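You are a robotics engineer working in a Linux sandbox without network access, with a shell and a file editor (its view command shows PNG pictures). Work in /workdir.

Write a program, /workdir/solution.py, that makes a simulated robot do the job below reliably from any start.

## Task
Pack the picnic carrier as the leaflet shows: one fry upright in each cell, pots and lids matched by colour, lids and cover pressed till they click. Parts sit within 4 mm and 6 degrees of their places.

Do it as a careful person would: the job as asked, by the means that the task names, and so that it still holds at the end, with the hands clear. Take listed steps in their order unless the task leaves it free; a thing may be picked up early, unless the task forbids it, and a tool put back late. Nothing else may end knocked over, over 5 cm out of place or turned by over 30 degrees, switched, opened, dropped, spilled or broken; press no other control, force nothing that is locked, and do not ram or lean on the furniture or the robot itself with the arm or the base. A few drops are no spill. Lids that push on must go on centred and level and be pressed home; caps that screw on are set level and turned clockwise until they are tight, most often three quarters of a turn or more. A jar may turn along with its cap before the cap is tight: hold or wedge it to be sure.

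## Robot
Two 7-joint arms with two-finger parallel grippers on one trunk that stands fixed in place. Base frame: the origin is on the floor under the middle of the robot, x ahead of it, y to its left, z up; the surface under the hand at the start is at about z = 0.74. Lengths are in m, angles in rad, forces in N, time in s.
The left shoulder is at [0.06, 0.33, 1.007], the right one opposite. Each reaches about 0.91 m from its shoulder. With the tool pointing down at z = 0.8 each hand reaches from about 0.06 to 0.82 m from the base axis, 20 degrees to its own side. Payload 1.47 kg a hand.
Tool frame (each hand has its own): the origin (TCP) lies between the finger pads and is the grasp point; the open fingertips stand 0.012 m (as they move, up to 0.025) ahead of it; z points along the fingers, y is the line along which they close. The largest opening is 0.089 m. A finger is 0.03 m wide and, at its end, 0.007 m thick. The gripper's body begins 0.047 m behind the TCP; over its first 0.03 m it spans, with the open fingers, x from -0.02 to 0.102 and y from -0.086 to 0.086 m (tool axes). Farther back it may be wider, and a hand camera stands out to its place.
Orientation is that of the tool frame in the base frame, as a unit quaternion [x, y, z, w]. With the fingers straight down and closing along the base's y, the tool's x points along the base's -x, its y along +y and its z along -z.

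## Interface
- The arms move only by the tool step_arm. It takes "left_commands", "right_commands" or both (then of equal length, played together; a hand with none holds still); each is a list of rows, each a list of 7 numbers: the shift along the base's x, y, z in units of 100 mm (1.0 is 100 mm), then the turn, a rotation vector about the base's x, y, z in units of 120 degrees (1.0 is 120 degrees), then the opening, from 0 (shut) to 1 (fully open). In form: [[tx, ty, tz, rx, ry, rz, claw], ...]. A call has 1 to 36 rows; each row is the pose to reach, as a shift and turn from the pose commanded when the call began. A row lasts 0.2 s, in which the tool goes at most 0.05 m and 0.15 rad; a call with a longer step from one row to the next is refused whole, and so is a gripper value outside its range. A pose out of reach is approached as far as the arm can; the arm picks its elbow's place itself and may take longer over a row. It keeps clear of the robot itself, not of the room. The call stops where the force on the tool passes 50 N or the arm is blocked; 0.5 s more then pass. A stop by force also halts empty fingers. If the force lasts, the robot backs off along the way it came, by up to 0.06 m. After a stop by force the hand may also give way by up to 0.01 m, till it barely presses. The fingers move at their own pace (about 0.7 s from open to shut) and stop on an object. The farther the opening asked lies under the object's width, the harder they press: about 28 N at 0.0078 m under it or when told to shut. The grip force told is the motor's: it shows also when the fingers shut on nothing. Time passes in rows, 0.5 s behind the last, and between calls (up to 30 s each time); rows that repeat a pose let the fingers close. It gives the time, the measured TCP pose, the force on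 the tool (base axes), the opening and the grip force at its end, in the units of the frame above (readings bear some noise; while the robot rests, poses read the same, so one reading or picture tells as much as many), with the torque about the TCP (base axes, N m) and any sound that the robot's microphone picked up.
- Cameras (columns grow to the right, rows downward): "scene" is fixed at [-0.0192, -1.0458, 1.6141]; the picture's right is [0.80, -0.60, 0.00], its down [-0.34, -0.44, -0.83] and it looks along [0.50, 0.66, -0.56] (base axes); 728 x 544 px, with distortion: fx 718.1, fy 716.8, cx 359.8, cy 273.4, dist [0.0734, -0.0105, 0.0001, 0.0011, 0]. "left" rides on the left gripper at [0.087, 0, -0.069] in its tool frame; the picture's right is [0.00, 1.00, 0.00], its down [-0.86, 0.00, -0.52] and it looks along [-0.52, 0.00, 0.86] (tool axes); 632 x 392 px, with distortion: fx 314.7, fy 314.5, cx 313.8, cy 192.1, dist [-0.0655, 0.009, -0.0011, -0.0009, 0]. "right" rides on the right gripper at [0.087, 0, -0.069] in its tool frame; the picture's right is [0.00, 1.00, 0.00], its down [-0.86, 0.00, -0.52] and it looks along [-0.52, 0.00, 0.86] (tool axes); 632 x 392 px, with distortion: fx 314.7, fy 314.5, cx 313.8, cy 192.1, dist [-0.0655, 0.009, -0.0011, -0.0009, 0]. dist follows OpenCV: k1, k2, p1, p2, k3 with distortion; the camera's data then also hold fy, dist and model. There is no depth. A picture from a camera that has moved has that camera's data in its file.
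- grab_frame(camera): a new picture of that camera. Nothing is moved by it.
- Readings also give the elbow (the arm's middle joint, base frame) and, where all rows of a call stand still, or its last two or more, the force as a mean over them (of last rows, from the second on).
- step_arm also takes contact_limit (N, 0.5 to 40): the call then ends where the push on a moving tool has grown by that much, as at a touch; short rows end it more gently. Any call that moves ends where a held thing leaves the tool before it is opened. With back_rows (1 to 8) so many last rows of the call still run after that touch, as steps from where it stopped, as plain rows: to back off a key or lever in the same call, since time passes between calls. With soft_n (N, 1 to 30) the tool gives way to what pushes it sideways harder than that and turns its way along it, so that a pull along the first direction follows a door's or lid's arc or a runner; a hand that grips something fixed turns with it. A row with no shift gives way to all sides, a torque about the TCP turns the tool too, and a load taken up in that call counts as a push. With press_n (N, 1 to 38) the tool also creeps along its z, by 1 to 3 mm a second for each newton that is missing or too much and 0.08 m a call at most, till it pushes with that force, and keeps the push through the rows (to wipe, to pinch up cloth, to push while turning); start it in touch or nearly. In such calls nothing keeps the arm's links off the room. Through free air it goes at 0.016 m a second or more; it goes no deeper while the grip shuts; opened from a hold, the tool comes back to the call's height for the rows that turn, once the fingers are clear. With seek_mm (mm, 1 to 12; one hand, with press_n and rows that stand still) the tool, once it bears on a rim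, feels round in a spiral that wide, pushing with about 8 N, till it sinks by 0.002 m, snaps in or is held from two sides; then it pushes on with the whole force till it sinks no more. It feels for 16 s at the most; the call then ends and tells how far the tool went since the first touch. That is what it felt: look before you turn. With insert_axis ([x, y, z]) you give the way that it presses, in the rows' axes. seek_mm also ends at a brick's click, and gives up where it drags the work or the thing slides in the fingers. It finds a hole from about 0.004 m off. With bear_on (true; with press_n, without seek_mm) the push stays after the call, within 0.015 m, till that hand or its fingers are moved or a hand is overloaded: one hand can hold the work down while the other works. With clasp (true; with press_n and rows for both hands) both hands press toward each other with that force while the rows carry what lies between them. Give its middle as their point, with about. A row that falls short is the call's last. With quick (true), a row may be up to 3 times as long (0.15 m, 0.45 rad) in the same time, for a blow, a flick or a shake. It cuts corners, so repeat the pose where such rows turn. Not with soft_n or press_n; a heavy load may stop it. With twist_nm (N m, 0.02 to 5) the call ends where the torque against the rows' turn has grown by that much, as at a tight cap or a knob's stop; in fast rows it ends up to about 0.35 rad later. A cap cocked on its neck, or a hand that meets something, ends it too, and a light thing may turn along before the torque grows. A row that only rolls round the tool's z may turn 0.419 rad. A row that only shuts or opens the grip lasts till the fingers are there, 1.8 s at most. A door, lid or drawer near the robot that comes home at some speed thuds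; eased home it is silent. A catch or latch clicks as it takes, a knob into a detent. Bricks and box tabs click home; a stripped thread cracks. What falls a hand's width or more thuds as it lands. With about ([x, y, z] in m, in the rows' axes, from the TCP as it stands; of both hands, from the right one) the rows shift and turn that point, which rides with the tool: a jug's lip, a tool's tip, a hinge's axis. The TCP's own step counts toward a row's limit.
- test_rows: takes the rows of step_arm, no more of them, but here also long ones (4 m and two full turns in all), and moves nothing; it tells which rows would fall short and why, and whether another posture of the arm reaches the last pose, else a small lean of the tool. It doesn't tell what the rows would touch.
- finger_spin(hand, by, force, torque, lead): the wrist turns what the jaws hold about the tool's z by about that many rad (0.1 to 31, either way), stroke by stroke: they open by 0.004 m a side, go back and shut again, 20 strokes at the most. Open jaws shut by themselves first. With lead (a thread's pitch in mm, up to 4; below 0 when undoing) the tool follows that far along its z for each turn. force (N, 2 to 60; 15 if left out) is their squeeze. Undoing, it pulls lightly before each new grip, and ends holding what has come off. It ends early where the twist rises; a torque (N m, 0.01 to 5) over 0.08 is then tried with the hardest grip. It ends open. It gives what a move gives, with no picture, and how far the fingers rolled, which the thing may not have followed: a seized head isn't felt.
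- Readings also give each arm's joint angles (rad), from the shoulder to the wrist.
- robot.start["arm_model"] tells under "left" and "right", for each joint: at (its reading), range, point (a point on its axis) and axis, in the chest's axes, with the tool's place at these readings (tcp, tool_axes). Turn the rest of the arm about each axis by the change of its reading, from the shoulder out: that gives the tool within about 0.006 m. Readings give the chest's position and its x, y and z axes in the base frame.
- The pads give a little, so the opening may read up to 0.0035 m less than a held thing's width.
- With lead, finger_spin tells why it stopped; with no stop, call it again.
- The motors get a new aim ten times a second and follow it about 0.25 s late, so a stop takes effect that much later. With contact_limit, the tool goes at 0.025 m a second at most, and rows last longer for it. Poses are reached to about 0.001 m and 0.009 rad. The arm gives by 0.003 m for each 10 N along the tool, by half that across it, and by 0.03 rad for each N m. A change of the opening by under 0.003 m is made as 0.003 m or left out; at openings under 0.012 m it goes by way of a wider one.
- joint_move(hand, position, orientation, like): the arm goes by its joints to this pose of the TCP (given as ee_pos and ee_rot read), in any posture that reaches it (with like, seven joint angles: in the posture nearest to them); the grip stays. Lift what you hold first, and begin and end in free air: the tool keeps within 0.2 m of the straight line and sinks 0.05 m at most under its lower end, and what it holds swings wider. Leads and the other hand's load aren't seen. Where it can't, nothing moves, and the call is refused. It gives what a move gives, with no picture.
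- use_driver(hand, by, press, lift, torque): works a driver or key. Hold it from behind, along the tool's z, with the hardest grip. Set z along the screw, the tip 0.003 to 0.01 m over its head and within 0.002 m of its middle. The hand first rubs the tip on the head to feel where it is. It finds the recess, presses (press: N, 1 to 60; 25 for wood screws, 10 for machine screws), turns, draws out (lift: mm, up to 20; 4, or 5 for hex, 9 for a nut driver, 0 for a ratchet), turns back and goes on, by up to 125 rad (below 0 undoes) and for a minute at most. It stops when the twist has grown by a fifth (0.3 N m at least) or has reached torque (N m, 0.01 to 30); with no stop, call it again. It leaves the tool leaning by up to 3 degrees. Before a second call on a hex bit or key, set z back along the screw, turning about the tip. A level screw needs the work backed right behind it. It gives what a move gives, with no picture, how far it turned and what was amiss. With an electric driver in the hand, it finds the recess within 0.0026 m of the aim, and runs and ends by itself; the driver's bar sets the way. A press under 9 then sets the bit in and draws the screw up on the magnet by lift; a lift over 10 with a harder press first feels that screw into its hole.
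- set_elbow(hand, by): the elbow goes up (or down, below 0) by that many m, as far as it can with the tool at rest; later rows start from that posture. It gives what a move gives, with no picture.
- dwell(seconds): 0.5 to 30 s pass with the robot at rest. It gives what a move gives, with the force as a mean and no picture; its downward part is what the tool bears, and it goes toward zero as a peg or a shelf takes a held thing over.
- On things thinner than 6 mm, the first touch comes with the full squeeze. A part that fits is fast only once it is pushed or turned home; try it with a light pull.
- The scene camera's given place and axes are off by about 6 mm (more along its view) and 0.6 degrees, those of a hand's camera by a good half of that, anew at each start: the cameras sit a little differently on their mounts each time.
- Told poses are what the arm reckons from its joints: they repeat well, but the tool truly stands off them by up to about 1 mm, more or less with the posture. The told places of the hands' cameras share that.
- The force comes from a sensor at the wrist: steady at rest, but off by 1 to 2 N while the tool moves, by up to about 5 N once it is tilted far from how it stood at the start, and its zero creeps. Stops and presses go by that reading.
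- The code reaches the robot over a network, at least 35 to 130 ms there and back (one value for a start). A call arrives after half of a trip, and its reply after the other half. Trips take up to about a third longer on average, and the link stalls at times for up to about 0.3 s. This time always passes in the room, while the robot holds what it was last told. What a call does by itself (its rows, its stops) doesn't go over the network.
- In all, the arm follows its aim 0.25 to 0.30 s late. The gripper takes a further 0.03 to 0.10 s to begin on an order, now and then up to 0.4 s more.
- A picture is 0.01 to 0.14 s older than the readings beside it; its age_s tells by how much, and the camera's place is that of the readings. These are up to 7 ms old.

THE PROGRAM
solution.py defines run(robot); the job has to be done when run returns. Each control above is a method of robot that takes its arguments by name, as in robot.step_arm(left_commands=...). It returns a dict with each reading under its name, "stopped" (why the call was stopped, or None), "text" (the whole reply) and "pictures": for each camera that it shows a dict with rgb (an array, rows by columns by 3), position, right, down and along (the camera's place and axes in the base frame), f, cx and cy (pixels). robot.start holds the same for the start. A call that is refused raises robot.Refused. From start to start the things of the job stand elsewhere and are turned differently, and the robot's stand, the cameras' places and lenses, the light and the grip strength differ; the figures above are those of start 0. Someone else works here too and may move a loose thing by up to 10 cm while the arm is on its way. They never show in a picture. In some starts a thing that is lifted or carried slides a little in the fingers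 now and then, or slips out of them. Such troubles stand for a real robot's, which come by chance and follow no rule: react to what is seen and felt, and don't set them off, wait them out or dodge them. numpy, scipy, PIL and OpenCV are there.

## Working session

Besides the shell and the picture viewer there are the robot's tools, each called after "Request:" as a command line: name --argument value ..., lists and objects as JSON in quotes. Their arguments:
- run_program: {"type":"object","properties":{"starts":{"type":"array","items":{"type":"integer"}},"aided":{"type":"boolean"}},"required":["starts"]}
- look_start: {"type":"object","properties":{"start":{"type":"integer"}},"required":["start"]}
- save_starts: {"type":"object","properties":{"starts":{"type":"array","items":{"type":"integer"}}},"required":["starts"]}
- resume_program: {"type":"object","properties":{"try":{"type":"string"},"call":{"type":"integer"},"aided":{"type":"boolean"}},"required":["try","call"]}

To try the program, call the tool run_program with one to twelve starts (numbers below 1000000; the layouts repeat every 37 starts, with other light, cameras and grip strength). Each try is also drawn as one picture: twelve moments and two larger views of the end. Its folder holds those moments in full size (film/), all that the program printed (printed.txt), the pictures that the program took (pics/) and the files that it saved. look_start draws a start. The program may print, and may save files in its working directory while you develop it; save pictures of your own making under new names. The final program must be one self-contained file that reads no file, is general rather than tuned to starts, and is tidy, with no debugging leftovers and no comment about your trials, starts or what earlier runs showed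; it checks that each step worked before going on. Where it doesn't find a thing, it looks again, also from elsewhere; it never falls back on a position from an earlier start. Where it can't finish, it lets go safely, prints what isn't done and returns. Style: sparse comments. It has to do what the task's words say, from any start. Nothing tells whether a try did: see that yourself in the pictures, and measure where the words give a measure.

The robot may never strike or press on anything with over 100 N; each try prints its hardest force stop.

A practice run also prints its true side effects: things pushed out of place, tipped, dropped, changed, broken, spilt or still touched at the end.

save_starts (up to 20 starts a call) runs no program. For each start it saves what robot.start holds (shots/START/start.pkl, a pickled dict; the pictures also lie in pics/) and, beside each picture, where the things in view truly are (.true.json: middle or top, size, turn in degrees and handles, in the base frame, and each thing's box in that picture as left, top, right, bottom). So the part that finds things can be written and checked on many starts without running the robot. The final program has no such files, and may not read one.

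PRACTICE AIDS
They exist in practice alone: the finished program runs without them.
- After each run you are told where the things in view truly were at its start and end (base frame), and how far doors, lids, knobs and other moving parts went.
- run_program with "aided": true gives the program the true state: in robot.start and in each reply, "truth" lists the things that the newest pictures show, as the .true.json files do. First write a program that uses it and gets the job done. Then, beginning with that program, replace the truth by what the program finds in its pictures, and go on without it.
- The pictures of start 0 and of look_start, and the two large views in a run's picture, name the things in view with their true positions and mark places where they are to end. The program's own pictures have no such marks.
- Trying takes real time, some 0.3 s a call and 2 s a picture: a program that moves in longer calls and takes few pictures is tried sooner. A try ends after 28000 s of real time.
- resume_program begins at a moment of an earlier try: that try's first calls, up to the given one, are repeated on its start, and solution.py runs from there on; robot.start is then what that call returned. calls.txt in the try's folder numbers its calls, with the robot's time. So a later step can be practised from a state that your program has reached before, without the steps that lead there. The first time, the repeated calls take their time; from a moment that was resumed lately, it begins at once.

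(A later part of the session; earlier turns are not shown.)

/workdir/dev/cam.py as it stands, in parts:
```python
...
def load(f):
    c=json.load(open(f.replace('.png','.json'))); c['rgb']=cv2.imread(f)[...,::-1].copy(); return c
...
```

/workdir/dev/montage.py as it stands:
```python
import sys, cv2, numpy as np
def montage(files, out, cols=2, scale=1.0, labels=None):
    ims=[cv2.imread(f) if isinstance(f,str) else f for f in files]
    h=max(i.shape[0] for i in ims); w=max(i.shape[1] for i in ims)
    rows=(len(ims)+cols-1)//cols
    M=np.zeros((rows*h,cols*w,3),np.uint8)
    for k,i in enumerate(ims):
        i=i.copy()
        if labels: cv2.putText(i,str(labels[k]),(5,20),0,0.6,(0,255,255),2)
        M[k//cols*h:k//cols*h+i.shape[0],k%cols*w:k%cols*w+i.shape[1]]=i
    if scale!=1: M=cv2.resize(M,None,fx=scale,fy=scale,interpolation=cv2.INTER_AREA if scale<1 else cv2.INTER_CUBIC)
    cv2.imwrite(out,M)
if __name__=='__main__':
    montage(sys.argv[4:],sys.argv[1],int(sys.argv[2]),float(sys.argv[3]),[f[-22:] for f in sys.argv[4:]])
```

View /workdir/tmp/base.png

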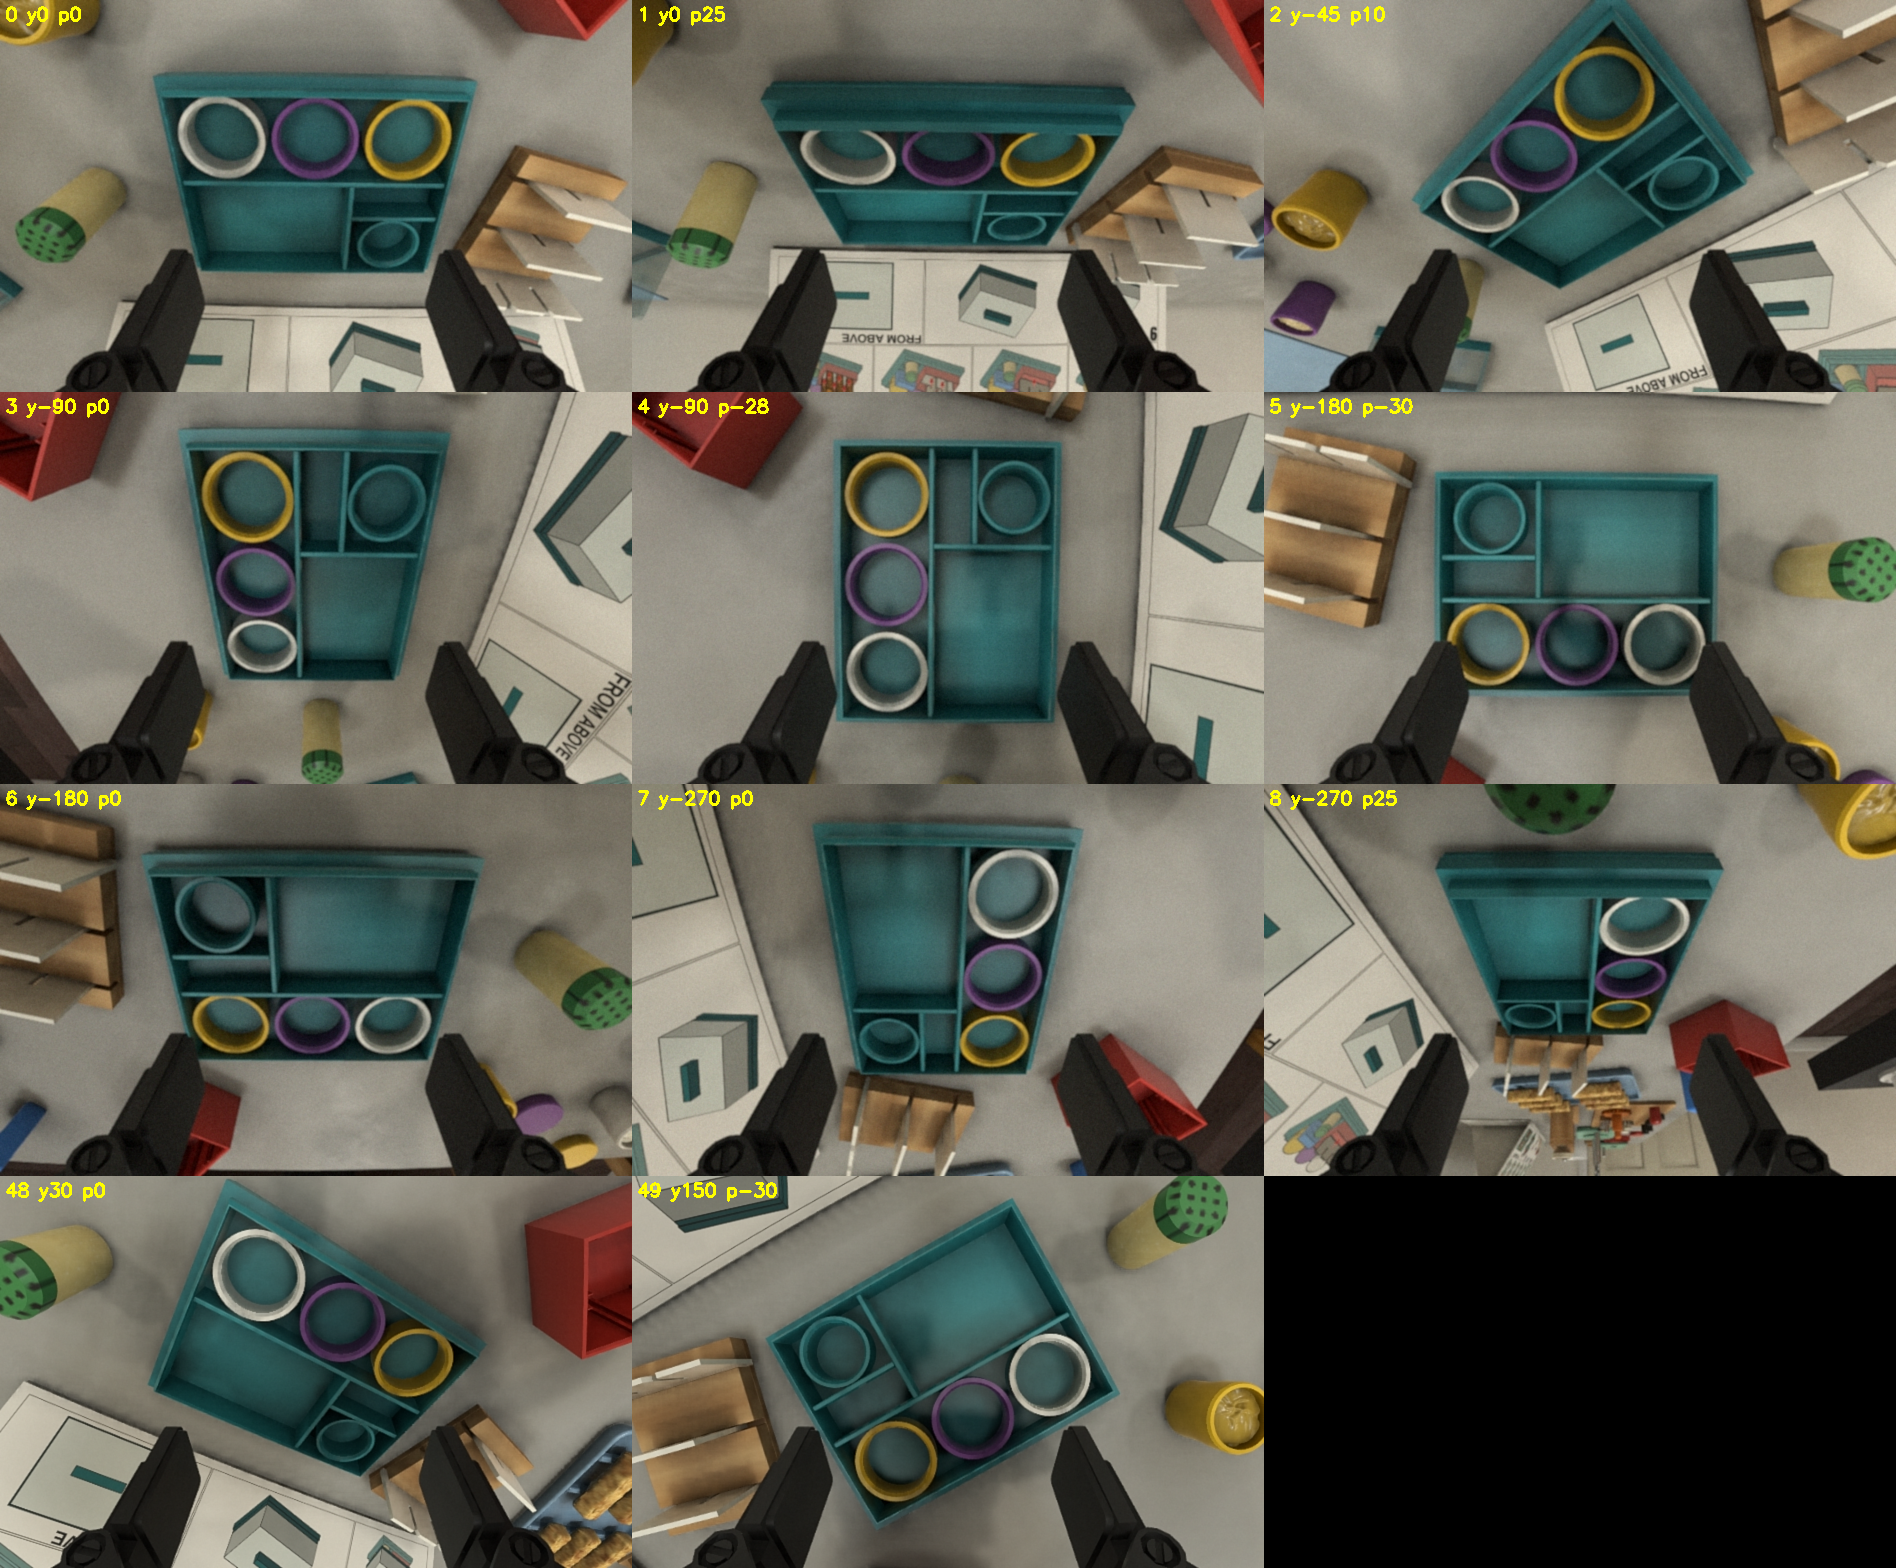

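View /workdir/tmp/holder.png

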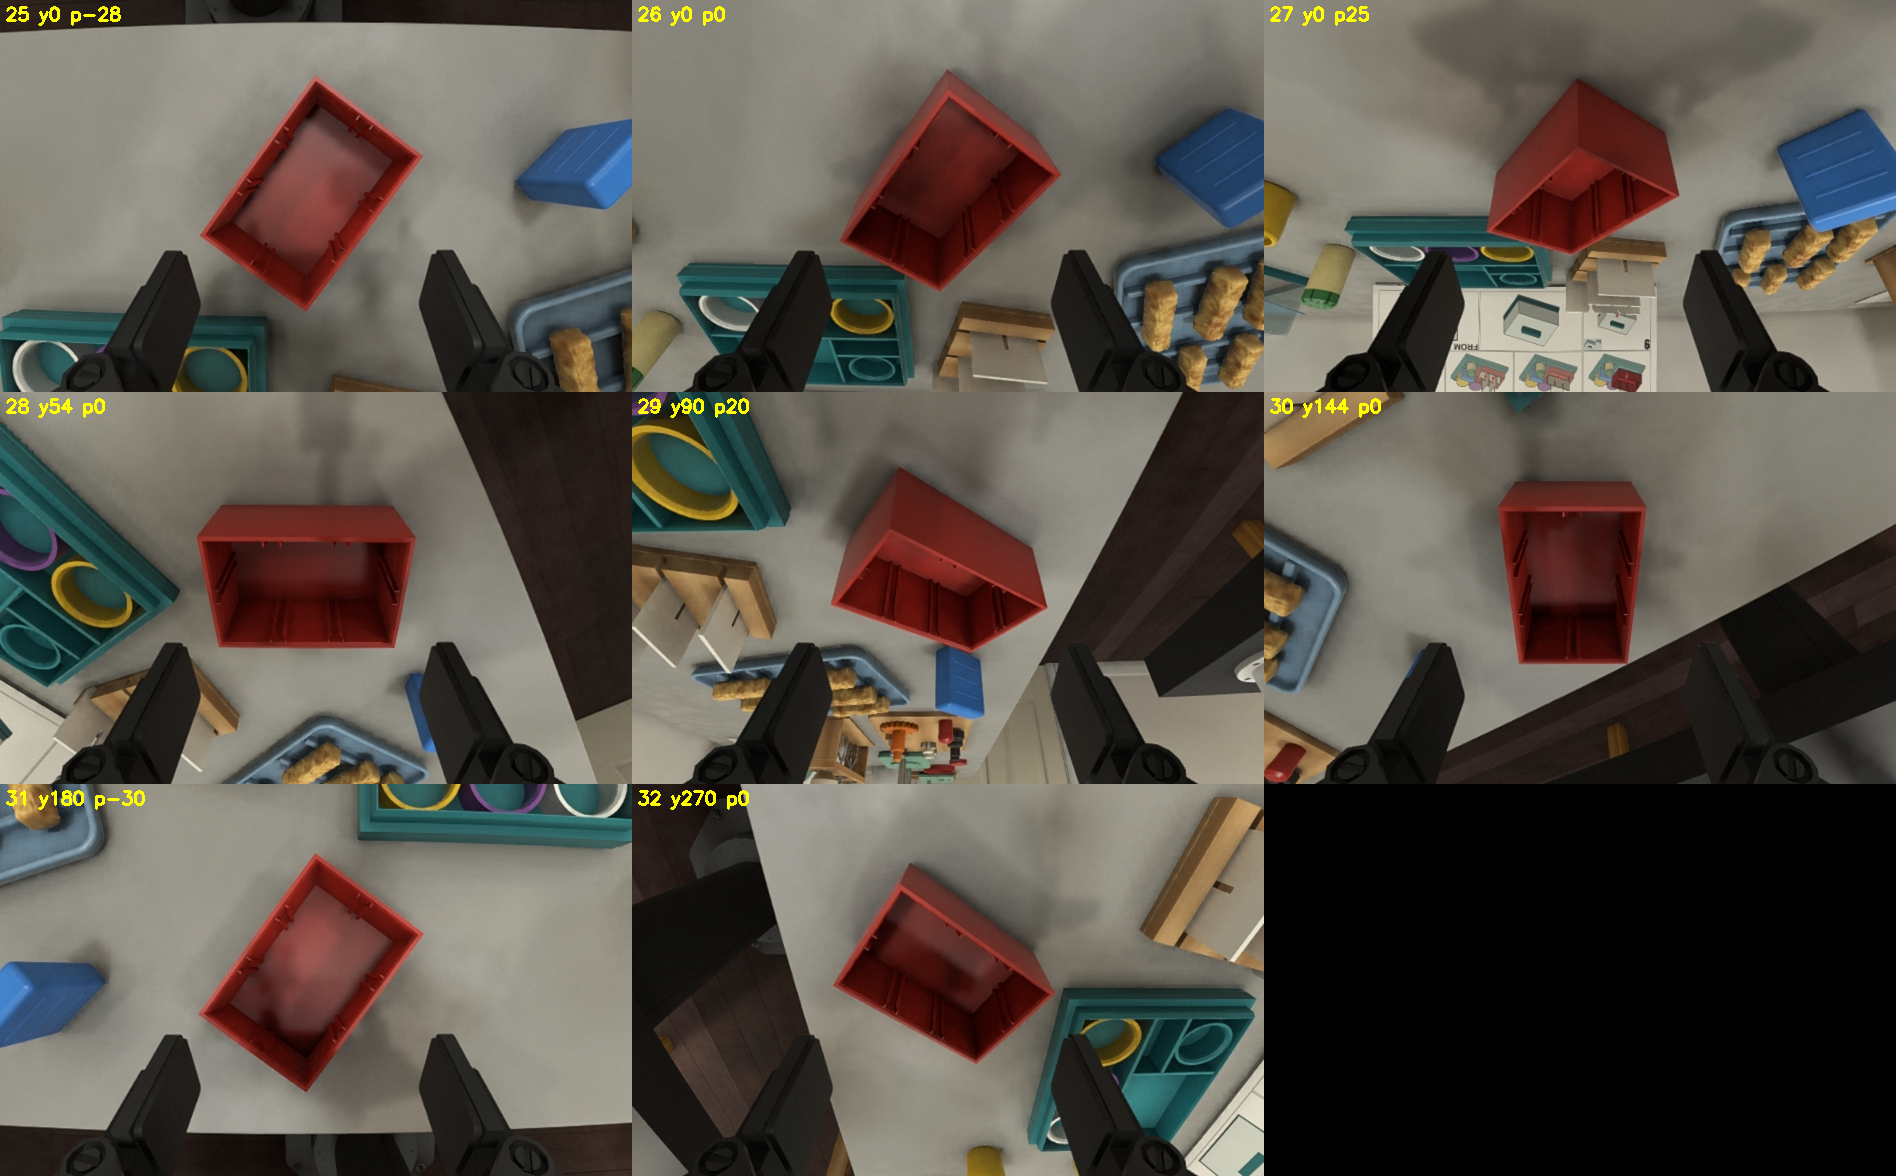

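View /workdir/tmp/rack.png

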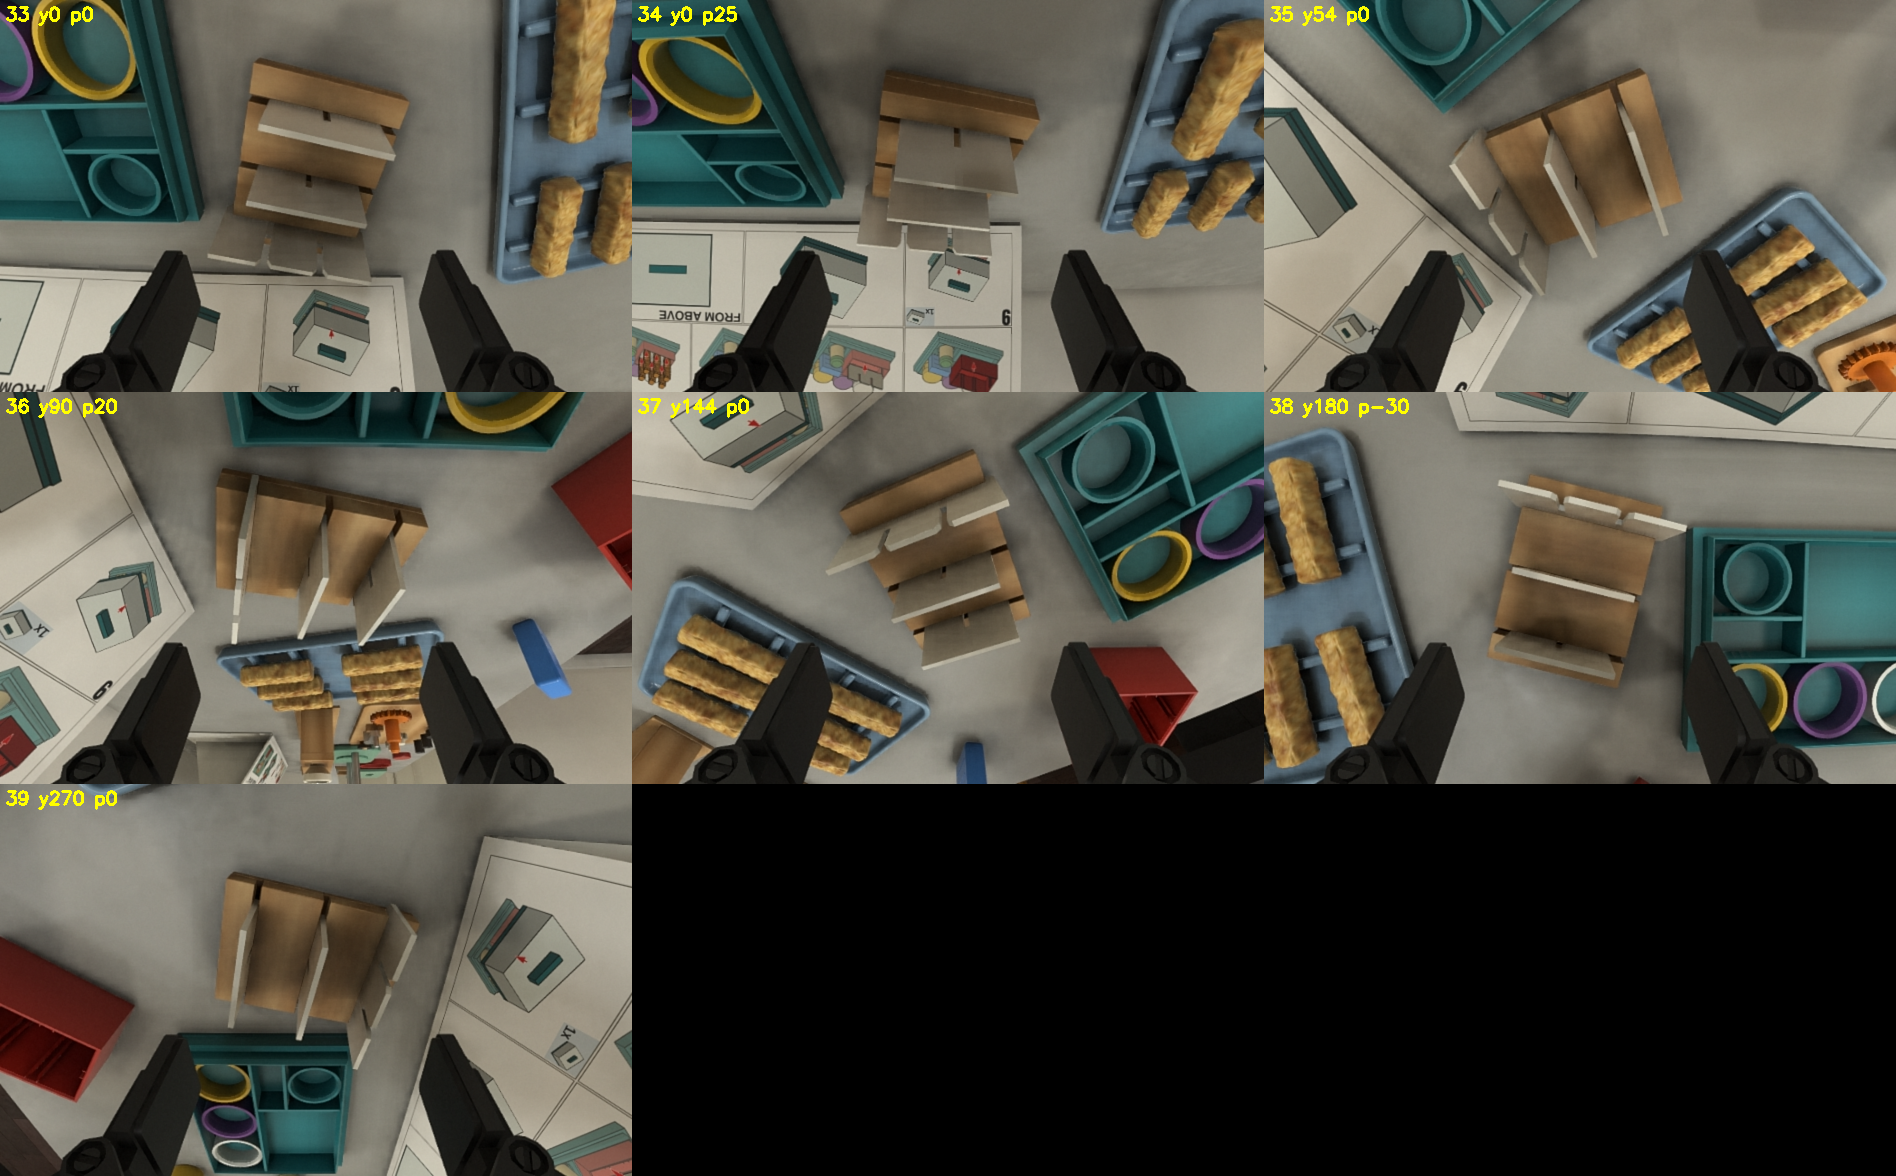

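View /workdir/tmp/cover.png

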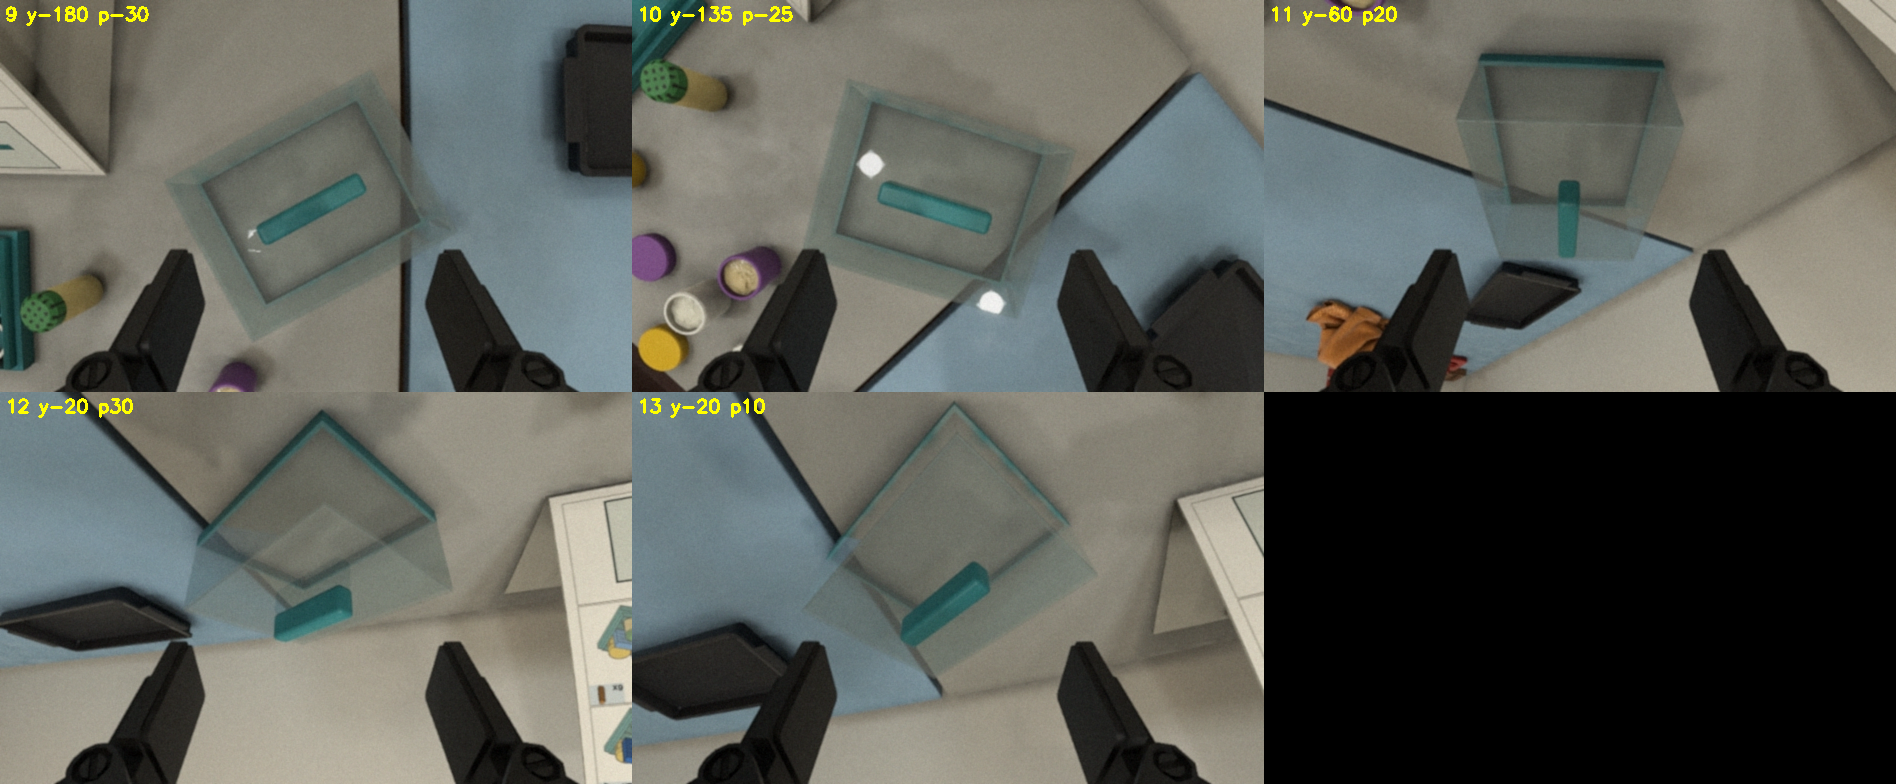

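View /workdir/tmp/pots.png

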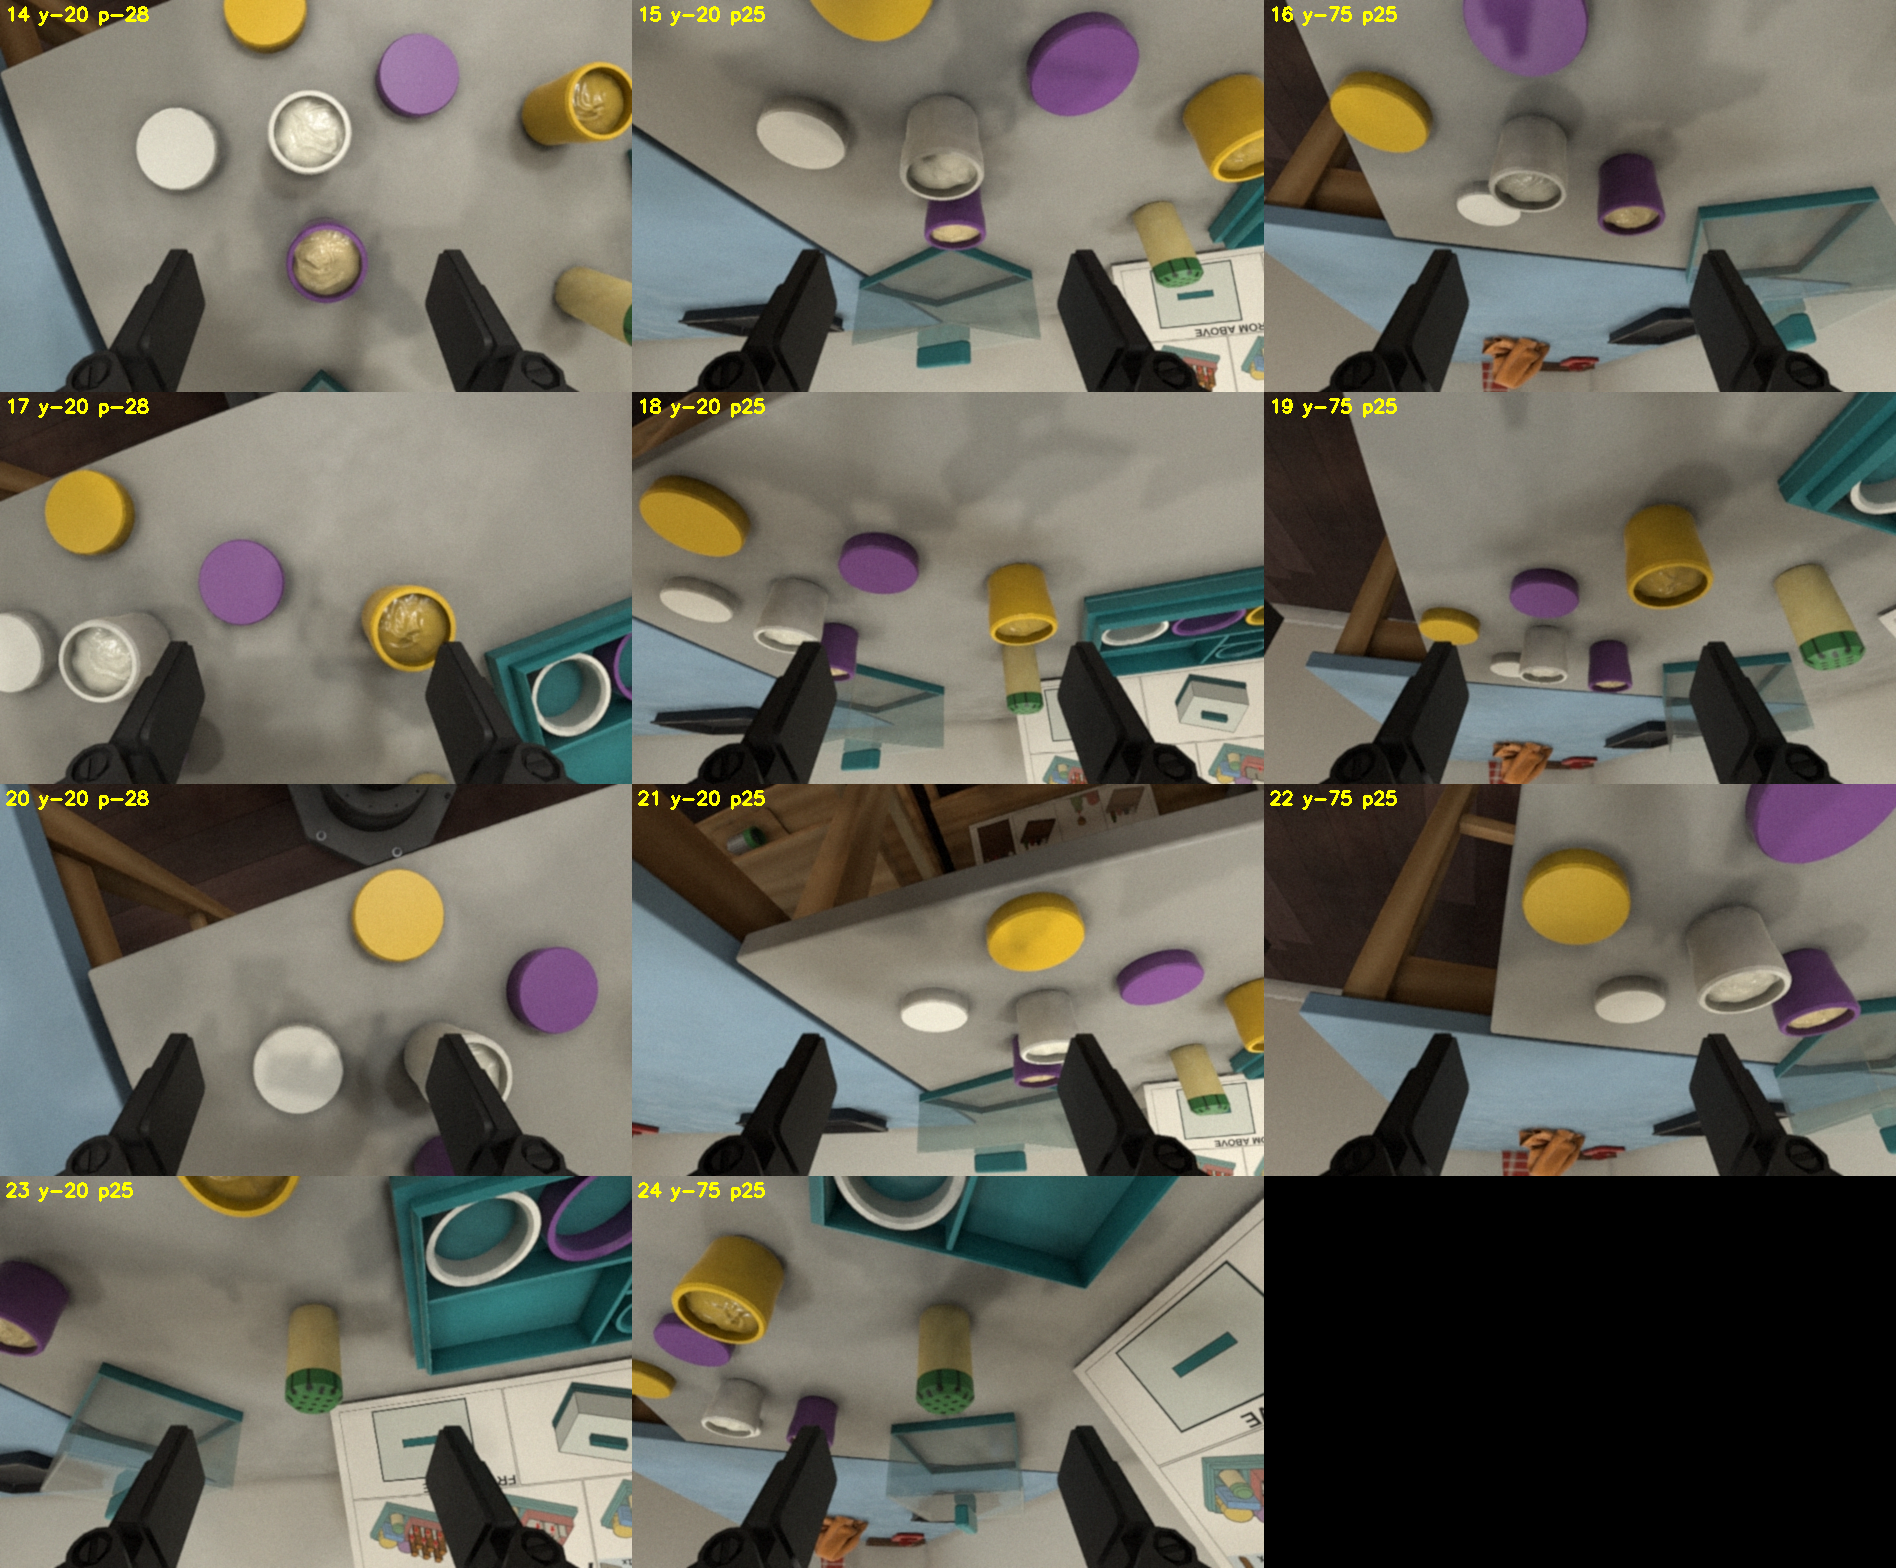

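View /workdir/tmp/fries.png

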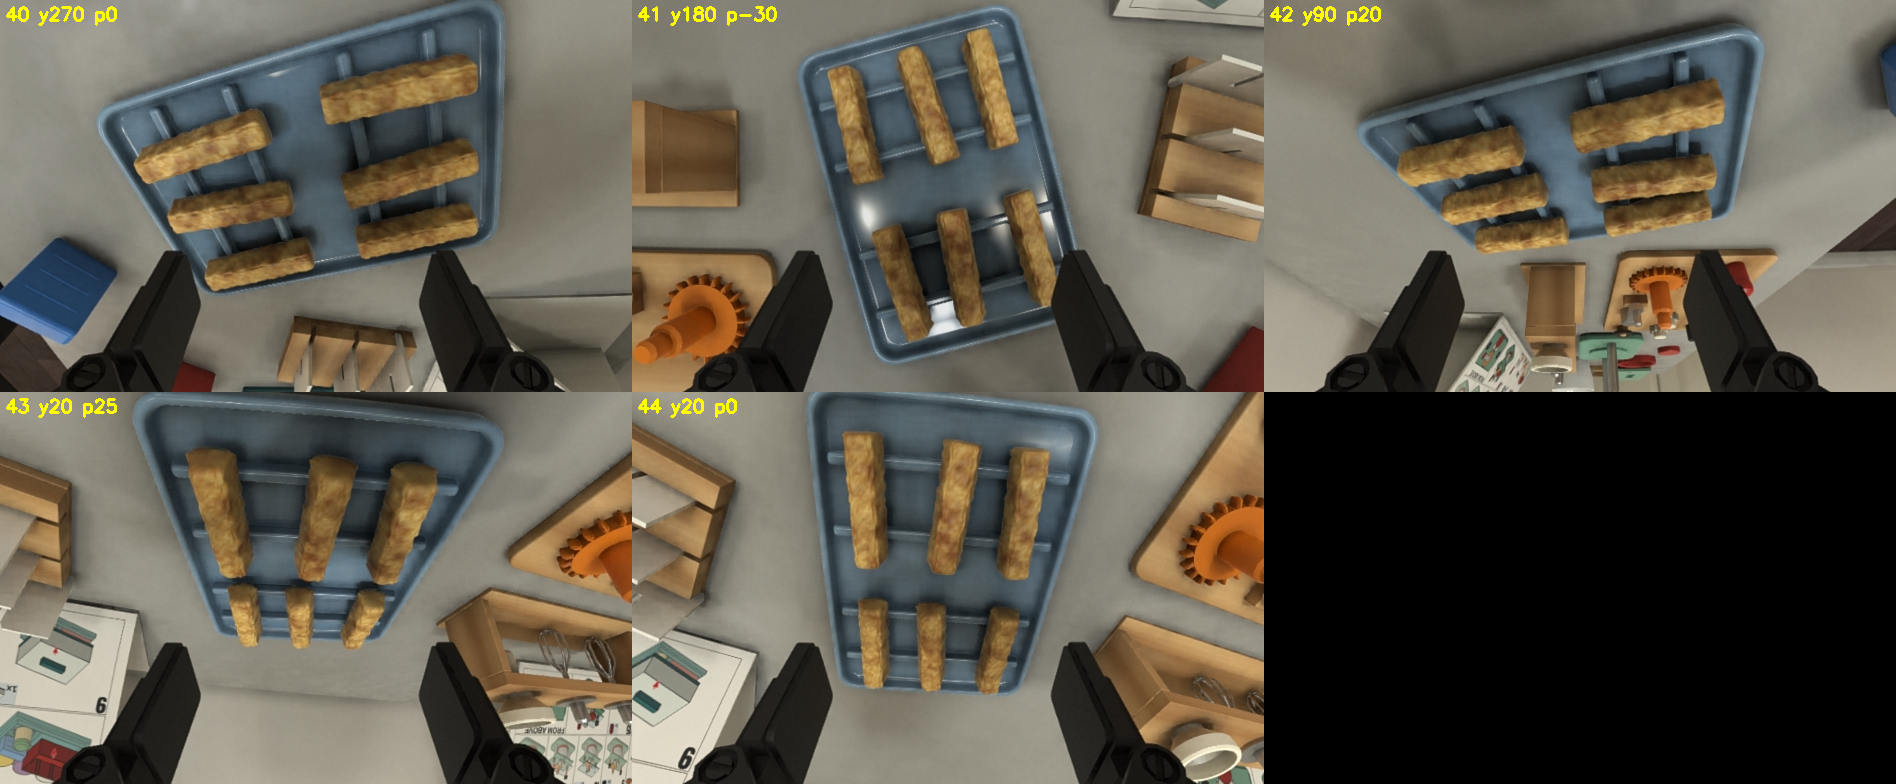

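```bash
cd /workdir
python3 - <<'E'
import sys,pickle; sys.path.insert(0,'dev')
from cam import *
from montage import montage
P=pickle.load(open('dev/close0.pkl','rb'))
a=cv2.resize(P[4]['rgb'][40:340,190:440,::-1],None,fx=3.2,fy=3.2,interpolation=cv2.INTER_CUBIC)
b=cv2.resize(P[35]['rgb'][0:125,20:290,::-1],None,fx=3.2,fy=3.2,interpolation=cv2.INTER_CUBIC)
c=cv2.resize(P[29]['rgb'][0:170,0:170,::-1],None,fx=3.2,fy=3.2,interpolation=cv2.INTER_CUBIC)
M=np.zeros((960,800+864,3),np.uint8); M[:,:800]=a; M[:400,800:]=b; M[400:944,800:800+544]=c
cv2.imwrite('tmp/m1.png',np.clip(M*1.5,0,255).astype(np.uint8))
E
```

```text
(no output)
```

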